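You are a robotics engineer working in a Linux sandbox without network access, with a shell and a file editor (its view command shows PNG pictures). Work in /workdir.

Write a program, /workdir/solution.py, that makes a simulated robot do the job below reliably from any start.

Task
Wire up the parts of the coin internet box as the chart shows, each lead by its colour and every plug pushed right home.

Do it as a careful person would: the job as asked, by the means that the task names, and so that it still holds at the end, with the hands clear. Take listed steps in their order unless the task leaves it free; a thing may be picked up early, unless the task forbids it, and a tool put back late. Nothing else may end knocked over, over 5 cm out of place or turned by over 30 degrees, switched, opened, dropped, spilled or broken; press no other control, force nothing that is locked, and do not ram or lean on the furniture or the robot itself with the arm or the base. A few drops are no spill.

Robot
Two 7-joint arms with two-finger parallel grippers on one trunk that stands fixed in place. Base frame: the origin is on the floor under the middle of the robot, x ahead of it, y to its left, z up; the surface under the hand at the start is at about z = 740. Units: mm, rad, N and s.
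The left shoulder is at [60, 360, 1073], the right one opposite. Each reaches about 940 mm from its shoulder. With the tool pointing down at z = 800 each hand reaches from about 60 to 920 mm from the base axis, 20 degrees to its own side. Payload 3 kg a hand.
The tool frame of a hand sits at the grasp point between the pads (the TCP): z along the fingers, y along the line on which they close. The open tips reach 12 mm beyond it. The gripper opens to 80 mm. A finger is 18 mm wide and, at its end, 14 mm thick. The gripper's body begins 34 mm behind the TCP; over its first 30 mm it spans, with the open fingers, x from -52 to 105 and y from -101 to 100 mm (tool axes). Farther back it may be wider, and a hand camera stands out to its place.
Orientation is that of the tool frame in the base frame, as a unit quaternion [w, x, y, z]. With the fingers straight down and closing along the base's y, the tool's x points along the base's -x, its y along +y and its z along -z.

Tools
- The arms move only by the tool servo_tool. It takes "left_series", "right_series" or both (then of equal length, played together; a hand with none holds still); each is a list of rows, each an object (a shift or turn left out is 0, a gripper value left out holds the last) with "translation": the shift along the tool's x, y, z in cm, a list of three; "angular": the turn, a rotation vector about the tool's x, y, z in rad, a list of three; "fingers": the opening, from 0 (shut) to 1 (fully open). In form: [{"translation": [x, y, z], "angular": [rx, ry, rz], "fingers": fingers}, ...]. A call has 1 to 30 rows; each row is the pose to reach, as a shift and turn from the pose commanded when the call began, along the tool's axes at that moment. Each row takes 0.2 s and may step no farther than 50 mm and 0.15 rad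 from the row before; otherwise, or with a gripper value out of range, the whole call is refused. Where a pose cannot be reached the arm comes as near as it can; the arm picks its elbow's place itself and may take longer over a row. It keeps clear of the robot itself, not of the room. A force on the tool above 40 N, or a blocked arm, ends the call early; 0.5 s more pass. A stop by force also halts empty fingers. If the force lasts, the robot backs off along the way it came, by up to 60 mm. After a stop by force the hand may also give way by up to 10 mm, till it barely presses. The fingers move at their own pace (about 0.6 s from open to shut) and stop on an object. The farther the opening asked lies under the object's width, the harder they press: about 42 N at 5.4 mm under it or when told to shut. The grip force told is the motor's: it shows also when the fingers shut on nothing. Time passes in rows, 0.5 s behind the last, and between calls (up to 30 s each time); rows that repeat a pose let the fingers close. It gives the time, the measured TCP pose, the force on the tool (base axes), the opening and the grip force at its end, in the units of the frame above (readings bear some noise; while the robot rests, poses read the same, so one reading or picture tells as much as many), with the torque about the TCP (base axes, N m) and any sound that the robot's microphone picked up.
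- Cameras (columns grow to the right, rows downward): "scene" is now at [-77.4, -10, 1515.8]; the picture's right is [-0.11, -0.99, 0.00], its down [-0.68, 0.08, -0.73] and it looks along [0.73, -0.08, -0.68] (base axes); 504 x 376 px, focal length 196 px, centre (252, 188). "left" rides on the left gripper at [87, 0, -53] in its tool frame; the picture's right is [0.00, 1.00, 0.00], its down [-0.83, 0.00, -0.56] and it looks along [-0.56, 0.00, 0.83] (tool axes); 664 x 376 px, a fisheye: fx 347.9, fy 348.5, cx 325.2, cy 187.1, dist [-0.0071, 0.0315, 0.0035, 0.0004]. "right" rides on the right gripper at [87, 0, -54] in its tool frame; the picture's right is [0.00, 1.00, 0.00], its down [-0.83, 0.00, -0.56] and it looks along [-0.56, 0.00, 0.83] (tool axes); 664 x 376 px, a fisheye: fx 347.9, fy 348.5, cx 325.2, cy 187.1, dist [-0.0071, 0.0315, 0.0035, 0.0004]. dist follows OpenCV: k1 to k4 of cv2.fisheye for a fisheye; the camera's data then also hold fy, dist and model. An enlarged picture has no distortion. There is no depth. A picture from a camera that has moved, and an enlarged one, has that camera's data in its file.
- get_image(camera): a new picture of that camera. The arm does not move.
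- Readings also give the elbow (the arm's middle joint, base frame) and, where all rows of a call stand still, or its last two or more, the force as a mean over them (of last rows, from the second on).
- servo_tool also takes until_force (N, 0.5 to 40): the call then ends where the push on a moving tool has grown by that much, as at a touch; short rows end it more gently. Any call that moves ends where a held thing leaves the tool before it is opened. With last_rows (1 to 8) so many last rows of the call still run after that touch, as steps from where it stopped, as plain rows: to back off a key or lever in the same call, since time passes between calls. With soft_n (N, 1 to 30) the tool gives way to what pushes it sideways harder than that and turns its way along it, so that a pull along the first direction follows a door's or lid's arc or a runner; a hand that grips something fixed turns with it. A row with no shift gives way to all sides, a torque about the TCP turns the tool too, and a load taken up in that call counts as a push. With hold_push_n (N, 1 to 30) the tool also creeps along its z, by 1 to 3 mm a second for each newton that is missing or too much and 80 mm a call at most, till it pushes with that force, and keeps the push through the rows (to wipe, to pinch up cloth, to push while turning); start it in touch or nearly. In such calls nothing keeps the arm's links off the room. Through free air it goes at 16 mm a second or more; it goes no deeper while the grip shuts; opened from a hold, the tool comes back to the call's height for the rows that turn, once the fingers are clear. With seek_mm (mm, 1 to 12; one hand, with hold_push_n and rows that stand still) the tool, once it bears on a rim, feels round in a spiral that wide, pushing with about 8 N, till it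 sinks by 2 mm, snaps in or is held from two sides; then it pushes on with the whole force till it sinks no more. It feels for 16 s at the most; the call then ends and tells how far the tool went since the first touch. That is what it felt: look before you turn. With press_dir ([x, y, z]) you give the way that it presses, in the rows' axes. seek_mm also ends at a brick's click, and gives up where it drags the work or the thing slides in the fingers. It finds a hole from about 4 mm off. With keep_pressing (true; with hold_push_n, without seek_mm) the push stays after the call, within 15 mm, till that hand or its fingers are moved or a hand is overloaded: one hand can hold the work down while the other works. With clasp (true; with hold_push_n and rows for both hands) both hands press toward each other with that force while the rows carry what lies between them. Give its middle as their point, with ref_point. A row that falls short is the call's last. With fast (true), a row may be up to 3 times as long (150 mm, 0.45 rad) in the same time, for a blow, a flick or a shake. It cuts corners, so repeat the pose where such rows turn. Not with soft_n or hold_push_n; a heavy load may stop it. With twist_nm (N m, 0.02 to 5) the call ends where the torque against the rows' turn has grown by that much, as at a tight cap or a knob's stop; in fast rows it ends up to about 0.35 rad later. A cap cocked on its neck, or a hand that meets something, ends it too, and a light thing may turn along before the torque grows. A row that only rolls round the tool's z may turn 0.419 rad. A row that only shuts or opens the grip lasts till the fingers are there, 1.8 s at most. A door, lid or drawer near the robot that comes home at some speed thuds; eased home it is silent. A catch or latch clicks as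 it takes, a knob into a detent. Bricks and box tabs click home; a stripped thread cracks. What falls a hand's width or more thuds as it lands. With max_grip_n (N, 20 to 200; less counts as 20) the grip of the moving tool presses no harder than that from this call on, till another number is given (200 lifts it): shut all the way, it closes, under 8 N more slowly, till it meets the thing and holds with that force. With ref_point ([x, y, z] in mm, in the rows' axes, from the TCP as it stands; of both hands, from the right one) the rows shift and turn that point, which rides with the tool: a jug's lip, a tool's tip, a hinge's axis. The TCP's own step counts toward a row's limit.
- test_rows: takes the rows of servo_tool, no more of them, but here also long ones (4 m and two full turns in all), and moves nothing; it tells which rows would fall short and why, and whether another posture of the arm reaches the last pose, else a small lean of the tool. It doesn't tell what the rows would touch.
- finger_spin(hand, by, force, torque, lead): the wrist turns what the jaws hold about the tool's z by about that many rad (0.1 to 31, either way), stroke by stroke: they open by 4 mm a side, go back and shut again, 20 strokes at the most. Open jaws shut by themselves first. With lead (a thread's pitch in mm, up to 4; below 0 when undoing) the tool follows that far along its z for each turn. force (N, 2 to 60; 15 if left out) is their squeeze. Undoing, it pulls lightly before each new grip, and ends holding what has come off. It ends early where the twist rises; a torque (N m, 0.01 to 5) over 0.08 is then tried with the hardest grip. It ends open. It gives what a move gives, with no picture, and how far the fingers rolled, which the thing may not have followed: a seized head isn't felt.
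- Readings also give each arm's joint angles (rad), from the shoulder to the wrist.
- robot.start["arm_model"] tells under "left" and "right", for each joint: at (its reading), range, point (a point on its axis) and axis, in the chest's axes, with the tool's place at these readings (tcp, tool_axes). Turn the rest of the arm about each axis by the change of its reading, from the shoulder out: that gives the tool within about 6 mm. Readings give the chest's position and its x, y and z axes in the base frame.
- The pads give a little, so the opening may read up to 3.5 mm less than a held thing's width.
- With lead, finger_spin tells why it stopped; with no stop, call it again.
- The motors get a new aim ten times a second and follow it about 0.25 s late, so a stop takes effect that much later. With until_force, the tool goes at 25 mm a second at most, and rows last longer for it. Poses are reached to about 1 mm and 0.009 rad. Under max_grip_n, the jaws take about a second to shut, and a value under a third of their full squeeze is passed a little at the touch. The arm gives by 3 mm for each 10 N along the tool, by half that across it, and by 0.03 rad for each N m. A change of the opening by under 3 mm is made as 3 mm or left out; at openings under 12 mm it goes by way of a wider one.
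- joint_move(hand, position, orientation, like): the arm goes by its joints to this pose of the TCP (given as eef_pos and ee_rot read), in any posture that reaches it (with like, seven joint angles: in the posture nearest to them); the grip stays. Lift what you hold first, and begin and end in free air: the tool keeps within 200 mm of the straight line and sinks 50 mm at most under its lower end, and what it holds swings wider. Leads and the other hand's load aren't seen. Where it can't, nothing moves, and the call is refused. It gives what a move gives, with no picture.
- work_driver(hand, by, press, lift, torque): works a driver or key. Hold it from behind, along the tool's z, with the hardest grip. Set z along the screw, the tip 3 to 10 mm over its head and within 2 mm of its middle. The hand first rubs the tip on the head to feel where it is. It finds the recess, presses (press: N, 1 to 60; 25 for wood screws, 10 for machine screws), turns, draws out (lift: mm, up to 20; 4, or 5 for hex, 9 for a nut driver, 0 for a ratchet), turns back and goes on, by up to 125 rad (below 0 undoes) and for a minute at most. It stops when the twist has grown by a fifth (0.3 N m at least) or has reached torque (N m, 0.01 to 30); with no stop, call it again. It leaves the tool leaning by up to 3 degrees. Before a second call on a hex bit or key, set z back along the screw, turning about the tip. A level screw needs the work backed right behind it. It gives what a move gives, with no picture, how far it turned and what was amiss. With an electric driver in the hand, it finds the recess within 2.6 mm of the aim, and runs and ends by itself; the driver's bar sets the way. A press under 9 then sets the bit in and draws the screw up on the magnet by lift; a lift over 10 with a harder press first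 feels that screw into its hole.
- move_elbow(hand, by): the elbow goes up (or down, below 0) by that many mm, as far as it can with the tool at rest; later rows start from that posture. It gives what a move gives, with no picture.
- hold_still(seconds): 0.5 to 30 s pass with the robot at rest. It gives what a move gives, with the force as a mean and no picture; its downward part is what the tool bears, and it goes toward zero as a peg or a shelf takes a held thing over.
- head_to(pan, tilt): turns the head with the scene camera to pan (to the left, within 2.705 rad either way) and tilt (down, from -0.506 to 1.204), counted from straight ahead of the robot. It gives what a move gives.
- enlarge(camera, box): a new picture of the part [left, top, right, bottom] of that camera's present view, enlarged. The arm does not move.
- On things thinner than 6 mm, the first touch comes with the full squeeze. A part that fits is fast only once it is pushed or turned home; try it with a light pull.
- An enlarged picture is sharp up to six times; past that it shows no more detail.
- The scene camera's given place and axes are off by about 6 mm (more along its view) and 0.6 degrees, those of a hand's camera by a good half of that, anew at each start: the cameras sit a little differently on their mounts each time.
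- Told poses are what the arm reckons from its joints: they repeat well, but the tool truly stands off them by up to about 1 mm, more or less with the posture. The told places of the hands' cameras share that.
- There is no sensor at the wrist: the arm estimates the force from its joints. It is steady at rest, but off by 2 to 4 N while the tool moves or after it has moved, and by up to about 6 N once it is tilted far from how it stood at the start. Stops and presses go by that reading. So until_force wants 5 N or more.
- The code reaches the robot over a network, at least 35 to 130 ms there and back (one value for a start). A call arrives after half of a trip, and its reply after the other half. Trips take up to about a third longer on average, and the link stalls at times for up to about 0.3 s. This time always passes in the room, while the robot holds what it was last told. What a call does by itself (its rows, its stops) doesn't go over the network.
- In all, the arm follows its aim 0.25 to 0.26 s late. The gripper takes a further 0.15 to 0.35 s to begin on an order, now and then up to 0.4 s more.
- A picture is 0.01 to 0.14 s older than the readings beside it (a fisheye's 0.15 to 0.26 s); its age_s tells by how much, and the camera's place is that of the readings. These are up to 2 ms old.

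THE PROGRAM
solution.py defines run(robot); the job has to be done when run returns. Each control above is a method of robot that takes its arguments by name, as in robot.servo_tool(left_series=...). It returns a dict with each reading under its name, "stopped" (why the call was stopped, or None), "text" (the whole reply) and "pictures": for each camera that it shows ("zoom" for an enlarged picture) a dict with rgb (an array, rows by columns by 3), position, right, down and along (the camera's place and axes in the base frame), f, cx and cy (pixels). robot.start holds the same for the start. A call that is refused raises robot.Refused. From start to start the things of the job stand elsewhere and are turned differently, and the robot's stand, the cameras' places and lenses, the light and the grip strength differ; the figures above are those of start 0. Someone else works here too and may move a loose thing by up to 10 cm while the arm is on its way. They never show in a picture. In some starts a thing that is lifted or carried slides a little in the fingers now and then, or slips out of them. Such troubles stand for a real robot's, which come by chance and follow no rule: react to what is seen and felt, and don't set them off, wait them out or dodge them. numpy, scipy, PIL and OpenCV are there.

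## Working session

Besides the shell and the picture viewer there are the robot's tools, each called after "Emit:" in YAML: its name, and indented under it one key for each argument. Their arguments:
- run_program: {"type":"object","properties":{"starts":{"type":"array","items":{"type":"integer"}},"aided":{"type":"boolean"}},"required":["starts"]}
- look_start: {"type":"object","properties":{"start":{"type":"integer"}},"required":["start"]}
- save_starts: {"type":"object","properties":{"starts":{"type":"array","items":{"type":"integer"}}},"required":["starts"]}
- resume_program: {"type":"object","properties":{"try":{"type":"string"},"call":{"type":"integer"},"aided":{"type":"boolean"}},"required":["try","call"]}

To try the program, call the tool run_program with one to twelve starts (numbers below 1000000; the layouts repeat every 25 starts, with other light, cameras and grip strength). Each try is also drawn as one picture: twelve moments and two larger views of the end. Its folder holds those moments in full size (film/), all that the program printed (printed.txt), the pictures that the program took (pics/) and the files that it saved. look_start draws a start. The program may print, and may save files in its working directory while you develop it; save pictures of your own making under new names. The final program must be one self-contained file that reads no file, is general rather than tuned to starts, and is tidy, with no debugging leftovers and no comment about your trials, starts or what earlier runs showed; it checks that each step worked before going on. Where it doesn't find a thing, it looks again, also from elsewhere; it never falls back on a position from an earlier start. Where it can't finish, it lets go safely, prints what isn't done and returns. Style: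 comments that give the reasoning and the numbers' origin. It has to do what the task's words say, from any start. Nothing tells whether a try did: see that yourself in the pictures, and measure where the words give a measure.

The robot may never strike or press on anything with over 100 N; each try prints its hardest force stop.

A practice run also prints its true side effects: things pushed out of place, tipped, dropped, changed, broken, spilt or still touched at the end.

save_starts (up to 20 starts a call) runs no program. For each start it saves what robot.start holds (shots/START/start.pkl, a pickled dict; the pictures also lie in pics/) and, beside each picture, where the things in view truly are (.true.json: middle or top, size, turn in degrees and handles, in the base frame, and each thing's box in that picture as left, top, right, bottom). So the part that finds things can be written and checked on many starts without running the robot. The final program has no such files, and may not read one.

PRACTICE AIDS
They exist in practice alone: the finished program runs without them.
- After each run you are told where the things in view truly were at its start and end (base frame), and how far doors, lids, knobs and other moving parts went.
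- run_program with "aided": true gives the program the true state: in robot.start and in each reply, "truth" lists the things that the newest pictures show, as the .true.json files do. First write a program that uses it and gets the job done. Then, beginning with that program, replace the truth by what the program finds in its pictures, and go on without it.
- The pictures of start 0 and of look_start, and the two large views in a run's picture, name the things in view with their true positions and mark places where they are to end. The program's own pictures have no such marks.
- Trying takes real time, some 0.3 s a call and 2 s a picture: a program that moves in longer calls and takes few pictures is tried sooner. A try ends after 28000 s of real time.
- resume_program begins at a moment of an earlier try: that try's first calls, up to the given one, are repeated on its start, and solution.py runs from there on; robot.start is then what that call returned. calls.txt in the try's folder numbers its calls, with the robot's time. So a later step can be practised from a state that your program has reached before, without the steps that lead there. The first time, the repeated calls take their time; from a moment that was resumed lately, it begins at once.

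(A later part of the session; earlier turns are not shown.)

```bash
cd /workdir; ls; wc -l src/*
```

```text
build.sh
dev
pics
runs
shots
solution.py
src
src_v1
src_v2
start0
  194 src/1_things.py
  327 src/2_vision.py
  289 src/3_arms.py
  188 src/4_table.py
  113 src/5_ahead.py
  343 src/6_plan.py
  248 src/7_work.py
   65 src/9_dev.py
 1767 total
```

```bash
cd /workdir; cat src/7_work.py
```

```text
# ---------------------------------------------------------------- the steps

PUSHES = (18.0, 28.0, 36.0)  # N; a latch takes 5 to 25, and the robot stops at 40
UNDER = 16.0  # a plug held this far under its socket leaves the socket in view
HIGH = 215.0  # from this height on, the whole hand is over the tallest box
MOST_STEPS = 50


def other(hand):
    return HANDS[1 - HANDS.index(hand)]


def parked(arms, hand):
    """High up before its own shoulder, out of the other arm's way."""
    return np.r_[-230.0, arms.shoulder(hand)[1] + 70 * SIDE[hand], 400.0, 0.0, -20.0]


def come_closer(arms, table, step):
    """Parks the other hand and looks at the grip from near by, as steeply as the arm's reach allows."""
    hand, spot = step.hand, np.r_[step.pose[:2], 6.0]
    views = [camera_facing(spot, 300, pitch, above=14) for pitch in (-12, -4, 4, 12, 20)]
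    views = [np.r_[min(view[0], -70), view[1], max(view[2], HIGH), view[3:]] for view in views]
    view = min(views, key=lambda view: arms.strain(hand, view))
    arms.move({other(hand): [parked(arms, other(hand))]})
    arms.move({hand: [view]}, rest=True)
    if step.action != "press":
        table.look_closer(hand, spot, step.plug)


def check_reach(arms, step):
    goal = home_pose(step) if isinstance(step.goal, Socket) else step.goal
    if not arms.can_follow(step.hand, [way_down(step.pose)[0], step.pose, shifted(goal, x=-30, z=20), goal]):
        raise Setback(f"the {step.plug.colour} lead is out of the {step.hand} arm's reach")


def take(arms, step, force):
    """Comes down round the plug or cable, feeling its way, and shuts.  Returns the opening."""
    hand, above = step.hand, way_down(step.pose)
    arms.move({hand: [np.r_[min(above[0][0], OPEN_X - 25), above[0][1], HIGH, above[0][3:]], *above]}, step.opening)
    # The pads should end a little over the table; on a cable they go down till they feel it.
    arms.feel(hand, shifted(step.pose, z=-0.6 * (step.action == "tug")), TOUCH, 2.0)
    if arms.tool(hand)[0][2] > step.pose[2] + 2.5:
        raise Setback(f"the fingers landed on something by the {step.plug.colour} lead")
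    return arms.grip(hand, 0, force)


def put_down(arms, hand, pose, opening):
    """Lowers what the hand holds till it touches the table, and lets go."""
    arms.feel(hand, shifted(pose, z=0.5), TOUCH, 2.0)
    arms.grip(hand, opening)


def relocate(arms, step):
    """Fetches a plug or tugs its cable.  A light grip is enough for both."""
    hand, width = step.hand, take(arms, step, 20)
    # A pinch reads 27 on the body and up to 52 on tip and cone; a cable reads about 3.
    if not (width > 20 if step.action == "fetch" else 1 < width < 6):
        raise Setback(f"the grip on the {step.plug.colour} lead reads {width:.1f} mm")
    lift = 26  # over other plugs, and no more: the cable drags whatever lies on it
    way = [shifted(step.pose, x=-3, z=12), shifted(step.pose, x=-12, z=lift)]
    if step.pose[0] > -53:  # straight out first, since turning takes room
        way.append(np.r_[-65.0, way[-1][1:]])
    arms.move({hand: [*way, shifted(step.goal, z=lift), shifted(step.goal, z=9)]}, until_force=SNAG)
    put_down(arms, hand, step.goal, step.opening)


def push_home(arms, hand, home, kind, seek):
    """Pushes the held plug into the socket before it; returns whether the latch was heard.

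    The latch starts to bear 4 mm before home and clicks 2 mm before it, so there is
    one more push after the click.  A plug may sit some mm off along the fingers, so
    every push ends by force, not at a place.
    """
    def clicked():
        return "snap" in str(arms.reading.get("heard"))

    def short_of_home():
        return home[0] - arms.tool(hand)[0][0]

    def push(force):
        # At 3.3 N a mm; the hand itself never gets more than 4 mm past home.
        arms.feel(hand, np.r_[home[0] + 4 + force / 3.3, line], force, 0.7)
        return clicked()

    line = home[1:]
    arms.feel(hand, shifted(home, x=4), 9.0, 1.5)
    latched = clicked() or push(PUSHES[0])
    if not latched and seek and short_of_home() > kind.tip - 3:  # on the rim: the arm feels round for the hole
        forward = arms.tool(hand)[1][0]
        arms.servo({hand: [arms.pose(hand)] * 5}, hold_push_n=14, seek_mm=5, press_dir=forward.tolist())
        latched, line = clicked(), arms.pose(hand)[1:]
    for force in PUSHES[1:]:
        latched = latched or (short_of_home() < kind.tip + 2 and push(force))
    if latched:
        push(PUSHES[0])
    # Take the push off before the jaws open, or the hand would spring into the box.
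    arms.servo({hand: [np.r_[arms.tool(hand)[0][0] - 0.5, line]] * 2})
    return latched


def aim_at(arms, hand, plug, socket, hold):
    """The home pose, corrected by one picture that shows both the held plug and its socket."""
    place, axes = arms.tool(hand)
    view = arms.look(hand, seated(socket).place - (20, 0, 7), 26)
    rise = find_top_edge(view, Plug(plug.colour, plug.kind, place + axes @ hold, 0.0), socket)
    hole = find_socket(view, socket, (3, 3))
    target = seated(socket).place - (0, 0, rise)
    if hole is not None:
        target += hole - (0, socket.y, SOCKET_Z)
    return pose_with(hold, target, 0.0, arms.pose(hand)[4])


def plug_in(arms, step):
    """Takes a plug from the table, or one that is half in, and pushes it home."""
    hand, plug, socket = step.hand, step.plug, step.goal
    width = take(arms, step, 200)
    if abs(width + 0.8 - plug.kind.width) > 1.3:  # the pads give 0.8
        arms.tried.discard(socket)
        raise Setback(f"the grip on the {plug.colour} plug reads {width:.1f} mm")
    hold = hold_of(plug, arms.pose(hand))
    home = pose_with(hold, seated(socket).place, 0.0, step.pose[4])
    ready = shifted(home, x=-plug.kind.tip - 8, z=-UNDER)
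    latched = step.action == "press" and push_home(arms, hand, home, plug.kind, seek=False)
    for attempt in range(0 if latched else 2):
        if attempt == 0 and step.action == "plug in":
            arms.move({hand: way_to_socket(arms.pose(hand), ready)}, rest=True, until_force=SNAG)
        else:
            draw_out(arms, hand, ready)
            arms.move({hand: [ready]}, rest=True, until_force=SNAG)
        if abs(arms.opening(hand) - width) > 1:
            raise Setback(f"the {plug.colour} plug slipped")
        home = aim_at(arms, hand, plug, socket, hold)
        arms.move({hand: [np.r_[ready[0], home[1:]]]})
        arms.tried.add(socket)
        latched = push_home(arms, hand, home, plug.kind, seek=attempt > 0)
        if latched:
            break
    if not latched:
        draw_out(arms, hand, ready)
        raise Setback(f"the {plug.colour} plug did not latch in {socket.name}")
    arms.seated.add(socket)
    arms.latches[socket] += 1
    arms.grip(hand, plug.kind.width + 10)
    arms.move({hand: [shifted(arms.pose(hand), x=-3, z=14), shifted(arms.pose(hand), x=-15, z=35)]},
              but=socket, until_force=SNAG)


def draw_out(arms, hand, ready):
    """Draws the held plug straight back from its socket."""
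    arms.feel(hand, np.r_[ready[0], arms.pose(hand)[1:]], 35.0, 2.0)
    arms.arrived(hand)


def let_go(arms, step):
    """After a setback: lays whatever the hand still holds back where it came from, and opens it."""
    hand, pose = step.hand, arms.pose(step.hand)
    if arms.reading[f"{hand}_gripper_force"] < 5:
        return
    rest = step.pose
    if step.action == "press":  # it came from the socket; it goes on the table before it
        rest = np.r_[OPEN_X, rest[1], rest[2] - SOCKET_Z + 6.5, rest[3:]]
    try:
        if arms.opening(hand) > 1 and np.linalg.norm((pose - step.pose)[:3]) > 6:
            level = rest[2] + (26 if step.action in ("fetch", "tug") else CARRY)
            out = np.r_[min(pose[0], -95 if abs(pose[3]) < 30 else OPEN_X - 8), pose[1], level, pose[3:]]
            over = np.r_[min(rest[0] - 6, OPEN_X - 8), rest[1], level, rest[3:]]
            if np.linalg.norm((pose - rest)[:2]) < 15:
                out = over = pose
            arms.move({hand: [out, over, *way_down(rest)[1:]]}, until_force=SNAG + 6)
            put_down(arms, hand, rest, step.opening)
    finally:
        arms.grip(hand, step.opening)


def rise(arms, hand):
    """Takes an empty hand up out of the leads, feeling for any that it has hooked."""
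    for back, aside in ((10, 0), (0, 0), (25, 30), (25, -30), (60, 0)):
        pose = arms.pose(hand)
        if pose[2] > HIGH - 5:
            return
        try:
            if pose[2] < 75:
                arms.move({hand: [shifted(pose, x=-back / 3, z=14), np.r_[pose[0] - back, pose[1] + aside, 80, pose[3:]]]},
                          until_force=SNAG)
            pose = arms.pose(hand)
            # Wide open, the fingers can't carry a plug off between them.
            top = np.r_[min(pose[0] - back, OPEN_X - 25), pose[1] + aside, 150, pose[3:]]
            arms.move({hand: [top]}, FULL_OPENING, until_force=SNAG)
            arms.move({hand: [np.r_[top[:2], HIGH, top[3:]]]})
            return
        except Setback as setback:
            print("Setback:", setback)
            pose = arms.pose(hand)
            if pose[2] > 90 and arms.clearance(shifted(pose, z=-30), arms.opening(hand)) > 5:
                arms.feel(hand, shifted(pose, z=-30), SNAG, 4.0)  # slackens what is hooked
    raise Setback(f"the {hand} hand can't get clear")


def stand_over_table(arms, postures):
    """Brings both hands to their survey poses, undoing any twist that the arms have taken on."""
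    for hand in HANDS:
        rise(arms, hand)
    try:
        arms.move({hand: [survey_pose(hand)] for hand in HANDS}, FULL_OPENING, rest=True)
        twisted = [hand for hand in postures if np.abs(arms.joints(hand) - postures[hand]).max() > 1.0]
    except Setback:
        twisted = list(postures)
    for hand in twisted:
        arms.take_posture(hand, survey_pose(hand), postures[hand])
    if twisted:
        arms.move({hand: [survey_pose(hand)] for hand in HANDS}, rest=True)


def wire_up(arms):
    arms.move({hand: [survey_pose(hand)] for hand in HANDS}, rest=True)
    postures, history, edge, idle = {hand: arms.joints(hand) for hand in HANDS}, [], None, 0
    while len(history) < MOST_STEPS and idle < 3:
        table = Table(arms, edge)
        if len(arms.seated) == len(SOCKETS):
            return
        planner, edge = Planner(table, history), table.edge
        step = planner.choose()
        if step is None:
            idle += 1
        else:
            try:
                come_closer(arms, table, step)
                step = planner.revise(step)
                check_reach(arms, step)
                (plug_in if isinstance(step.goal, Socket) else relocate)(arms, step)
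            except (Setback, arms.robot.Refused) as setback:
                print("Setback:", setback)
                with contextlib.suppress(Setback):
                    let_go(arms, step)
            history.append(step)
        stand_over_table(arms, postures)


def run(robot):
    arms = Arms(robot)
    try:
        calibrate(arms)
        wire_up(arms)
    except (Setback, robot.Refused) as setback:
        print("Stopped:", setback)
    undone = [socket.name for socket in SOCKETS if socket not in arms.seated]
    print("Not plugged in: " + ", ".join(undone) if undone else "All nine plugs are home.")
```

```bash
cd /workdir; cat src/6_plan.py
```

```text
# ------------------------------------------------------------------ planning

# pose and opening are those of the grip; goal is a socket, or the pose at which to let go.
Step = namedtuple("Step", "cost action plug hand pose opening goal")

MARGIN = 1.3  # least gap to anything fixed; the calibrated hand is good to under 1 mm
CARRY = 62.0  # lift that takes a held plug over the seated ones, whose tops are at 50
SHIFT = 26.0  # lift that takes it over lying plugs; no more, since its cable drags what lies on it

# Side grips as (pitch, TCP behind the body's front, cost).  The hand leans so that it clears the
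# boxes' faces, but beyond 33 its camera meets the table.  Only the steep grip clears the antenna.
SIDE_GRIPS = ((25, 18.0, 0.0), (28, 21.0, 0.3), (31, 23.8, 0.6))
# Heights of the pads' lowest edge: deep for a firm hold, or just over a loose cable.
SIDE_HEIGHTS = ((2.8, 0.0), (4.8, 0.5))
# End-to-end pinches as (extra yaw, pitch, the pads' lowest edge short of the plug's axis, cost).
# The steeper ones reach nearer the boxes; the last turn the camera away over their tops.
PINCHES = ((0, 25, 3.5, 0.0), (0, 29, 3.5, 0.3), (0, 33, 3.5, 0.8), (0, 33, 5.0, 1.5), (0, 35, 6.0, 2.5),
           (180, -33, 4.0, 3.0), (180, -36, 5.5, 3.5))
PINCH_HEIGHT, PINCH_OPENING = 8.8, 64.0  # the pads pass over cables, and round a plug 52 long
# A plug held end to end rolls as the hand's pitch changes; past 41 degrees it falls on its face.
ROLLS, ROLL_ANGLE = ((0, 33, 3.5, 0.0), (180, -37, 3.5, 0.0)), 70.0

# Places where a plug may be put, all within the survey's pictures.
SPOT_X, SPOT_Y = np.arange(-216.0, -7, 8), np.arange(-636.0, 441, 12)
SPOTS = np.array(list(itertools.product(SPOT_X, SPOT_Y)))


def nearest_spots(places):
    return (np.abs(places[:, :1] - SPOT_X).argmin(1) * len(SPOT_Y) + np.abs(places[:, 1:2] - SPOT_Y).argmin(1))


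def way_down(pose):
    """Waypoints to just over a grip, coming from the robot's side to stay off the boxes."""
    return [shifted(pose, x=-35, z=85), shifted(pose, x=-6, z=32), shifted(pose, z=15)]


def way_across(pose, goal):
    """From a grip on the table to just over the pose at which to let go."""
    way = [shifted(pose, x=-3, z=12), shifted(pose, x=-12, z=SHIFT)]
    if pose[0] > -53:  # straight out first, since turning takes room
        way.append(np.r_[-65.0, way[-1][1:]])
    return [*way, shifted(goal, z=SHIFT), shifted(goal, z=9)]


def way_to_socket(pose, ready):
    """From a side grip on the table to the pose ready in front of a socket.

    The hand turns to face the boxes while it is still far enough out to do so.
    """
    over = np.r_[min(pose[0] - 6, OPEN_X - 8), pose[1], pose[2] + CARRY, pose[3:]]
    facing = np.r_[-95.0, ready[1], pose[2] + CARRY, ready[3:]]
    return [shifted(pose, z=15), shifted(pose, x=-6, z=32), over, facing, shifted(ready, x=-8, z=8), ready]


def hold_of(plug, pose):
    """Where the middle of the plug is in the tool once the jaws have centred it."""
    return (plug.place - pose[:3]) @ tool_axes(pose) * (1, 0, 1)


def home_pose(step):
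    return pose_with(hold_of(step.plug, step.pose), seated(step.goal).place, 0.0, step.pose[4])


def trailing(chain, goals):
    """Where the far end of a chain ends up when its first link is drawn straight to each goal."""
    links = [np.tile(point, (len(goals), 1)) for point in chain]
    for share in np.linspace(0, 1, 13)[1:]:
        links[0] = chain[0] + share * (goals - chain[0])
        for n in range(1, len(chain)):
            links[n] = tethered(links[n], links[n - 1], np.linalg.norm(chain[n] - chain[n - 1]))
    return links[-1]


def cheapest(steps, is_possible):
    return next(filter(is_possible, sorted(steps, key=lambda step: step.cost)), None)


class Planner:
    """Chooses the next step for one look at the table.

    Costs are in no unit: 1 is a slight drawback, and 10 a likely failure.
    """

    def __init__(self, table, history):
        self.table, self.arms, self.history = table, table.arms, history
        places = {socket: np.array([table.edge, socket.y]) for socket in table.open}  # for plugs not seen
        places.update({self.socket_for(plug): plug.place[:2].copy() for plug in table.plugs})
        on_top = {(colour, plug.colour) for plug in table.plugs for colour in table.lying_on(plug)}
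        self.outlook = Outlook(places, on_top)
        self.prospects = functools.cache(self.prospects)

    def socket_for(self, plug):
        """A lead's left plug goes to its left socket, so that the cable doesn't cross itself."""
        def alike(things):
            return [thing for thing in things if (thing.colour, thing.kind) == (plug.colour, plug.kind)]

        sockets, twins = alike(self.table.open), [twin for twin in alike(self.table.plugs) if twin is not plug]
        if twins:
            return sockets[0] if plug.place[1] > twins[0].place[1] else sockets[-1]
        return min(sockets, key=lambda socket: abs(socket.y - plug.place[1]))

    def prospects(self, socket):
        """How the trouble to come would grow if the plug for that socket were moved to each of SPOTS."""
        now, colour = self.outlook, socket.colour
        places = {**now.places, socket: SPOTS}
        for twin in now.leads[colour] - {socket}:
            places[twin] = tethered(places[twin], SPOTS, CABLE_LENGTH[colour] + 2 * (HALF_BODY + RELIEF))
        return Outlook(places, now.on_top | {(colour, other) for other in CABLE_LENGTH}).after() - now.after()

    def past(self, plug, action):
        """The earlier steps of that kind that left the plug where it is."""
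        return [step for step in self.history if step.action == action and step.plug.colour == plug.colour
                and np.linalg.norm(step.plug.place - plug.place) < 14]

    def fits(self, pose, opening, but=None):
        """Whether the hand can come down to that pose."""
        plugs = [plug for plug in (*self.table.plugs, *self.table.half_in.values()) if plug is not but]
        way = [pose, shifted(pose, z=5), shifted(pose, z=10), *way_down(pose), np.mean(way_down(pose)[:2], 0)]
        return all(self.arms.clearance(at, opening, plugs) >= MARGIN for at in way)

    def priced(self, step):
        """Adds the cost of cables in the way, and of earlier tries, the more so the more alike they were."""
        tries = sum(2.0 + 2.0 * (past.hand == step.hand) * ((np.abs(past.pose - step.pose).max() < (20, 2.5)).sum())
                    for past in self.past(step.plug, step.action))
        return step._replace(cost=step.cost + tries + self.table.caught(step)
                             + self.table.clutter(step.pose, step.opening))

    # Steps that end in a socket.

    def side_grips(self, plug, socket, hands):
        """Ways to take a plug by its sides, camera behind it, that also work at its socket."""
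        for hand, askew, (pitch, back, lean_cost), (height, height_cost) in itertools.product(
                hands, (0, 12, -12, 24, -24), SIDE_GRIPS, SIDE_HEIGHTS):
            # The jaws square up a plug that lies askew, about the middle of the pads' touch.
            yaw = wrist_yaw(hand, plug.heading + askew)
            touch = plug.place + turn(plug.heading)[:, 0] * (HALF_BODY - back + 3)
            pose = pose_with(PAD_EDGE, (0, 0, height), yaw, pitch)
            pose[:2] = (touch - 3 * turn(yaw)[:, 0])[:2]
            step = Step(lean_cost + height_cost + (askew / 17) ** 2, "plug in", plug, hand, pose, None, socket)
            strain = self.arms.strain(hand, pose) + self.arms.strain(hand, home_pose(step))
            if np.isfinite(strain) and self.arms.clearance(home_pose(step), plug.kind.width + 8) >= MARGIN:
                for room, room_cost in ((16, 0.0), (8, 0.6)):
                    opening = plug.kind.width + room + 30 * abs(np.sin(np.radians(askew)))
                    yield step._replace(cost=step.cost + room_cost + strain, opening=opening)

    def plug_in(self, plug, hands=HANDS):
        """The best way to plug it in straight from where it lies, or None."""
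        steps = map(self.priced, self.side_grips(plug, self.socket_for(plug), hands))
        return cheapest(steps, lambda step: self.fits(step.pose, step.opening))

    def press(self, socket):
        """The best way to take hold of a plug that stands in its socket, or None."""
        plug, steps = self.table.half_in[socket], []
        for hand, (pitch, back, cost) in itertools.product(HANDS, SIDE_GRIPS):
            pose = pose_with(PAD_EDGE, (0, socket.y, SOCKET_Z - 3.2), 0.0, pitch)
            pose[0] = plug.place[0] + HALF_BODY - back
            cost += self.arms.strain(hand, pose) + 3 * len(self.past(plug, "press"))
            step = Step(cost, "press", plug, hand, pose, plug.kind.width + 12, socket)
            if np.isfinite(cost) and self.arms.clearance(home_pose(step), step.opening) >= MARGIN:
                steps.append(step)
        return cheapest(steps, lambda step: self.fits(step.pose, step.opening))

    # Steps that end on the table.

    def spot_costs(self, plug, spots):
        """How bad each spot is for that plug: it should be bare, well on the table, and ease what is to come."""
        table = self.table
        around = np.array(list(itertools.product((-14, 0, 14), (-24, -8, 8, 24))))
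        others = np.min([gaps for name, gaps in table.gaps.items() if name != tint(plug.colour)], 0)
        costs = (np.clip(8 - others[cells(spots[:, None] + around)], 0, 8).mean(1) / 2
                 + np.clip(table.edge + 55 - spots[:, 0], 0, None) / 25
                 + np.clip(spots[:, 0] - OPEN_X + 8, 0, 30) / 30
                 + self.prospects(self.socket_for(plug))[nearest_spots(spots)])
        for other in table.plugs:
            if other is not plug:
                costs += np.clip(65 - np.linalg.norm(spots - other.place[:2], axis=1), 0, None) / 16
        costs[(spots[:, 0] < table.edge + 28) | (np.linalg.norm(spots - plug.place[:2], axis=1) < 25)] = np.inf
        return costs

    def too_far(self, colour, places, length):
        """Whether that much cable is too short to reach from the lead's fixed end to each place."""
        anchor = self.table.anchor(colour)
        return anchor is not None and np.hypot(np.linalg.norm(places - anchor[:2], axis=1), anchor[2]) > length - 25

    def can_carry(self, step, goal):
        way = way_across(step.pose, goal)
        return self.fits(goal, step.opening, step.plug) and all(
            self.arms.clearance(at, step.opening) >= MARGIN for at in np.linspace(way[-3], way[-2], 6))

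    def first_with_goal(self, grips, with_goal):
        """The best of the few cheapest grips that fit and have somewhere to go, or None."""
        grips = sorted(map(self.priced, grips), key=lambda step: step.cost)
        grips = itertools.islice((step for step in grips if self.fits(step.pose, step.opening)), 8)
        return cheapest(itertools.islice(filter(None, map(with_goal, grips)), 3), bool)

    def pinches(self, action, plug, hands, sides, kinds, height):
        """Ways to take a plug end to end: the hand then lies along the boxes."""
        for hand, side, askew, (flip, pitch, short, cost) in itertools.product(
                hands, sides, (0, 7, -7, 14, -14), kinds):
            lean = plug.heading + side
            edge = (*(plug.place - short * turn(lean)[:, 0])[:2], height)
            pose = pose_with(PAD_EDGE * (np.sign(pitch), 1, 1), edge, wrist_yaw(hand, lean + askew + flip), pitch)
            cost += (askew / 10) ** 2 + self.arms.strain(hand, pose) + (wrapped(pose[3]) / 130) ** 2
            if np.isfinite(cost) and self.arms.clearance(pose, PINCH_OPENING) >= MARGIN:
                yield Step(cost, action, plug, hand, pose, PINCH_OPENING, None)

    def with_resting_place(self, step):
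        """A pinch with the best pose to put its plug down at, or None.

        That is a good spot from which a side grip works.  The plug is turned somewhat
        toward the boxes, because its cable turns it back when it is let go.
        """
        plug, socket = step.plug, self.socket_for(step.plug)
        heading = np.sign(plug.heading) * max(min(abs(plug.heading), 68), abs(plug.heading) - 55)
        ways = SPOTS - plug.place[:2]
        # A cable follows a pull; pushed back, it buckles in some direction.
        pushed = np.clip(-ways @ turn(plug.heading)[:2, 0] - 30, 0, None)
        costs = self.spot_costs(plug, SPOTS) + np.linalg.norm(ways, axis=1) / 150 + pushed / 40
        backs = SPOTS - (HALF_BODY + RELIEF) * turn(heading)[:2, 0]
        costs[near_boxes(SPOTS) | self.too_far(plug.colour, backs, CABLE_LENGTH[plug.colour])] = np.inf
        middle, height, pitch = plug.place, plug.place[2], step.pose[4]
        if step.action == "roll":  # it is let go just over the table, since the pads then lie beside it
            middle, height = np.r_[middle[:2], plug.kind.width / 2], plug.kind.width / 2 + 3.5
            pitch -= np.sign(pitch) * ROLL_ANGLE
        hold = (middle - step.pose[:3]) @ tool_axes(step.pose)
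        for index in np.argsort(costs)[:200]:
            goal = pose_with(hold, (*SPOTS[index], height), step.pose[3] + heading - plug.heading, pitch)
            cost = costs[index] + self.arms.strain(step.hand, goal)
            if np.isfinite(cost) and self.can_carry(step, goal):
                settled = Plug(plug.colour, plug.kind, (*SPOTS[index], plug.place[2]), heading + np.sign(heading) * 15)
                if any(self.arms.clearance(grip.pose, grip.opening) >= MARGIN
                       for grip in self.side_grips(settled, socket, HANDS)):
                    return step._replace(cost=step.cost + cost, goal=goal)
        return None

    def fetch(self, plug, hands=HANDS):
        """The best way to carry it to a better place, or None."""
        return self.first_with_goal(self.pinches("fetch", plug, hands, (90, -90), PINCHES, PINCH_HEIGHT),
                                    self.with_resting_place)

    def roll(self, plug, hands=HANDS):
        """The best way to roll it off its side, or None.  If its cable has rolled it back, the other way."""
        rolls = sum(step.action == "roll" and step.plug.colour == plug.colour for step in self.history)
        height = plug.kind.width / 2 + 2.9  # the pads just miss the cone
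        return self.first_with_goal(self.pinches("roll", plug, hands, [90 * (-1) ** rolls], ROLLS, height),
                                    self.with_resting_place)

    def cable_grips(self, plug, cable, hands):
        """Ways to take a cable that lies on the table, fingers upright; goal tells at which of its points."""
        for index, hand, flip, askew in itertools.product(
                range(3, min(len(cable) - 2, 50), 2), hands, (0, 180), (0, 25, -25)):
            along = cable[index - 2] - cable[index + 2]
            yaw = wrist_yaw(hand, np.degrees(np.arctan2(along[1], along[0])) + flip + askew)
            pose = np.r_[cable[index], PAD_EDGE[2] + MARGIN + 0.1, yaw, 0.0]
            cost = index * STRIDE / 60 + (askew / 25) ** 2 + self.arms.strain(hand, pose)
            in_view = self.table.gaps[tint(plug.colour)][cells(pose)] < 1
            if np.isfinite(cost) and pose[0] > self.table.edge + 12 and in_view:
                yield Step(cost, "tug", plug, hand, pose, 24.0, index)
                if not askew:
                    yield Step(cost + 0.8, "tug", plug, hand, pose, 14.0, index)

    def with_tug_goal(self, step, cable, unseen):
        """A cable grip with the best pose to draw it to, or None.  unseen: cable beyond the traced part."""
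        plug, index = step.plug, step.goal
        way_out = (cable[0] - cable[2]) / (2 * STRIDE)
        chain = [*cable[index::-4], cable[0] + way_out * (unseen + HALF_BODY + RELIEF)]
        ways = SPOTS[::2] - step.pose[:2]
        ways = ways[(np.linalg.norm(ways, axis=1) < 260) & (np.abs(SPOTS[::2, 1] + 80) < 480)]
        goals = step.pose[:2] + ways
        # What trails is less sure than what is carried, so the goal has to be good for 20 mm more or less.
        costs = np.mean([self.spot_costs(plug, trailing(chain, goals + more * ways / 260)) for more in (-30, 30)], 0)
        costs += np.linalg.norm(ways, axis=1) / 150
        length = CABLE_LENGTH[plug.colour] - index * STRIDE - unseen
        costs[(goals[:, 0] < self.table.edge + 25) | self.too_far(plug.colour, goals, length)] = np.inf
        run = cable[index + 2] - cable[index - 2]
        for best in np.argsort(costs)[:150]:
            swing = wrapped(np.degrees(np.arctan2(ways[best, 1], ways[best, 0]) - np.arctan2(run[1], run[0])))
            goal = np.r_[goals[best], step.pose[2] + 3, step.pose[3] + np.clip(swing, -50, 50), 0.0]
            cost = costs[best] + self.arms.strain(step.hand, goal)
            if np.isfinite(cost) and self.can_carry(step, goal):
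                return step._replace(cost=step.cost + cost, goal=goal)
        return None

    def tug(self, plug, hands=HANDS):
        """The best way to draw it into the open by its cable, or None.  A plug that wasn't seen has no match."""
        if plug.match:
            cable, unseen = self.table.cable_of(plug), 0.0
        else:
            cable = self.table.cable_to_missing(plug.colour)[::-1]
            unseen = np.clip(CABLE_LENGTH[plug.colour] - len(cable) * STRIDE, 10, 120)
        return self.first_with_goal(self.cable_grips(plug, cable, hands),
                                    lambda step: self.with_tug_goal(step, cable, unseen))

    def missing_plugs(self):
        """A stand-in, where its cable was last seen, for each plug that should lie loose and wasn't found."""
        found = {self.socket_for(plug) for plug in self.table.plugs}
        for colour, socket in {socket.colour: socket for socket in self.table.open if socket not in found}.items():
            cable = self.table.cable_to_missing(colour)
            if len(cable):
                yield Plug(colour, socket.kind, (*cable[-1], 6.0), 0.0)

    # The choice.

    def choose(self):
        """The best step of all, or None."""
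        table, outlook = self.table, self.outlook
        options = [(-20, self.press(socket)) for socket in table.half_in]
        # A plug that hangs over the edge comes first.  One that is hidden may yet be uncovered.
        options += [(-20 if plug.place[0] < table.edge + 12 else 8, self.tug(plug)) for plug in self.missing_plugs()]
        stuck = set()
        for plug in table.plugs:
            step = None if self.past(plug, "on its side") else self.plug_in(plug)
            trouble = outlook.starting_with(self.socket_for(plug)) - outlook.after()
            options.append((trouble + 8 * plug.covered, step))
            if step is None or step.cost > 5:
                stuck.add(plug)

        def best():
            return min(((rank + step.cost, step) for rank, step in options if step),
                       key=lambda pair: pair[0], default=(np.inf, None))

        for plug in table.plugs:
            # A move that has to be made anyway is no loss; by the boxes, the outlook already counts it.
            # Every move of a lead makes the next one dearer, so that they come to an end.
            moves = sum(step.plug.colour == plug.colour and step.action != "plug in" for step in self.history)
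            rank = MOVE_COST * (plug not in stuck or near_boxes(plug.place)) + moves / 2
            if rank + self.prospects(self.socket_for(plug)).min() < best()[0] - 1:
                carry = self.roll if self.past(plug, "on its side") else self.fetch
                options.append((rank + 8 * plug.covered, carry(plug)))
                if plug in stuck:
                    options.append((rank + (6 if carry == self.roll else 1.5), self.tug(plug)))
        return best()[1]

    def revise(self, step):
        """The same kind of step by the same hand, planned again on what a closer look showed."""
        if step.action == "press":
            return step
        again = getattr(self, step.action.replace(" ", "_"))(step.plug, [step.hand])
        if again is None or (again.cost > step.cost + 6 and not self.past(step.plug, step.action)):
            raise Setback(f"from near by, the {step.plug.colour} lead can't be gripped as planned")
        return again
```

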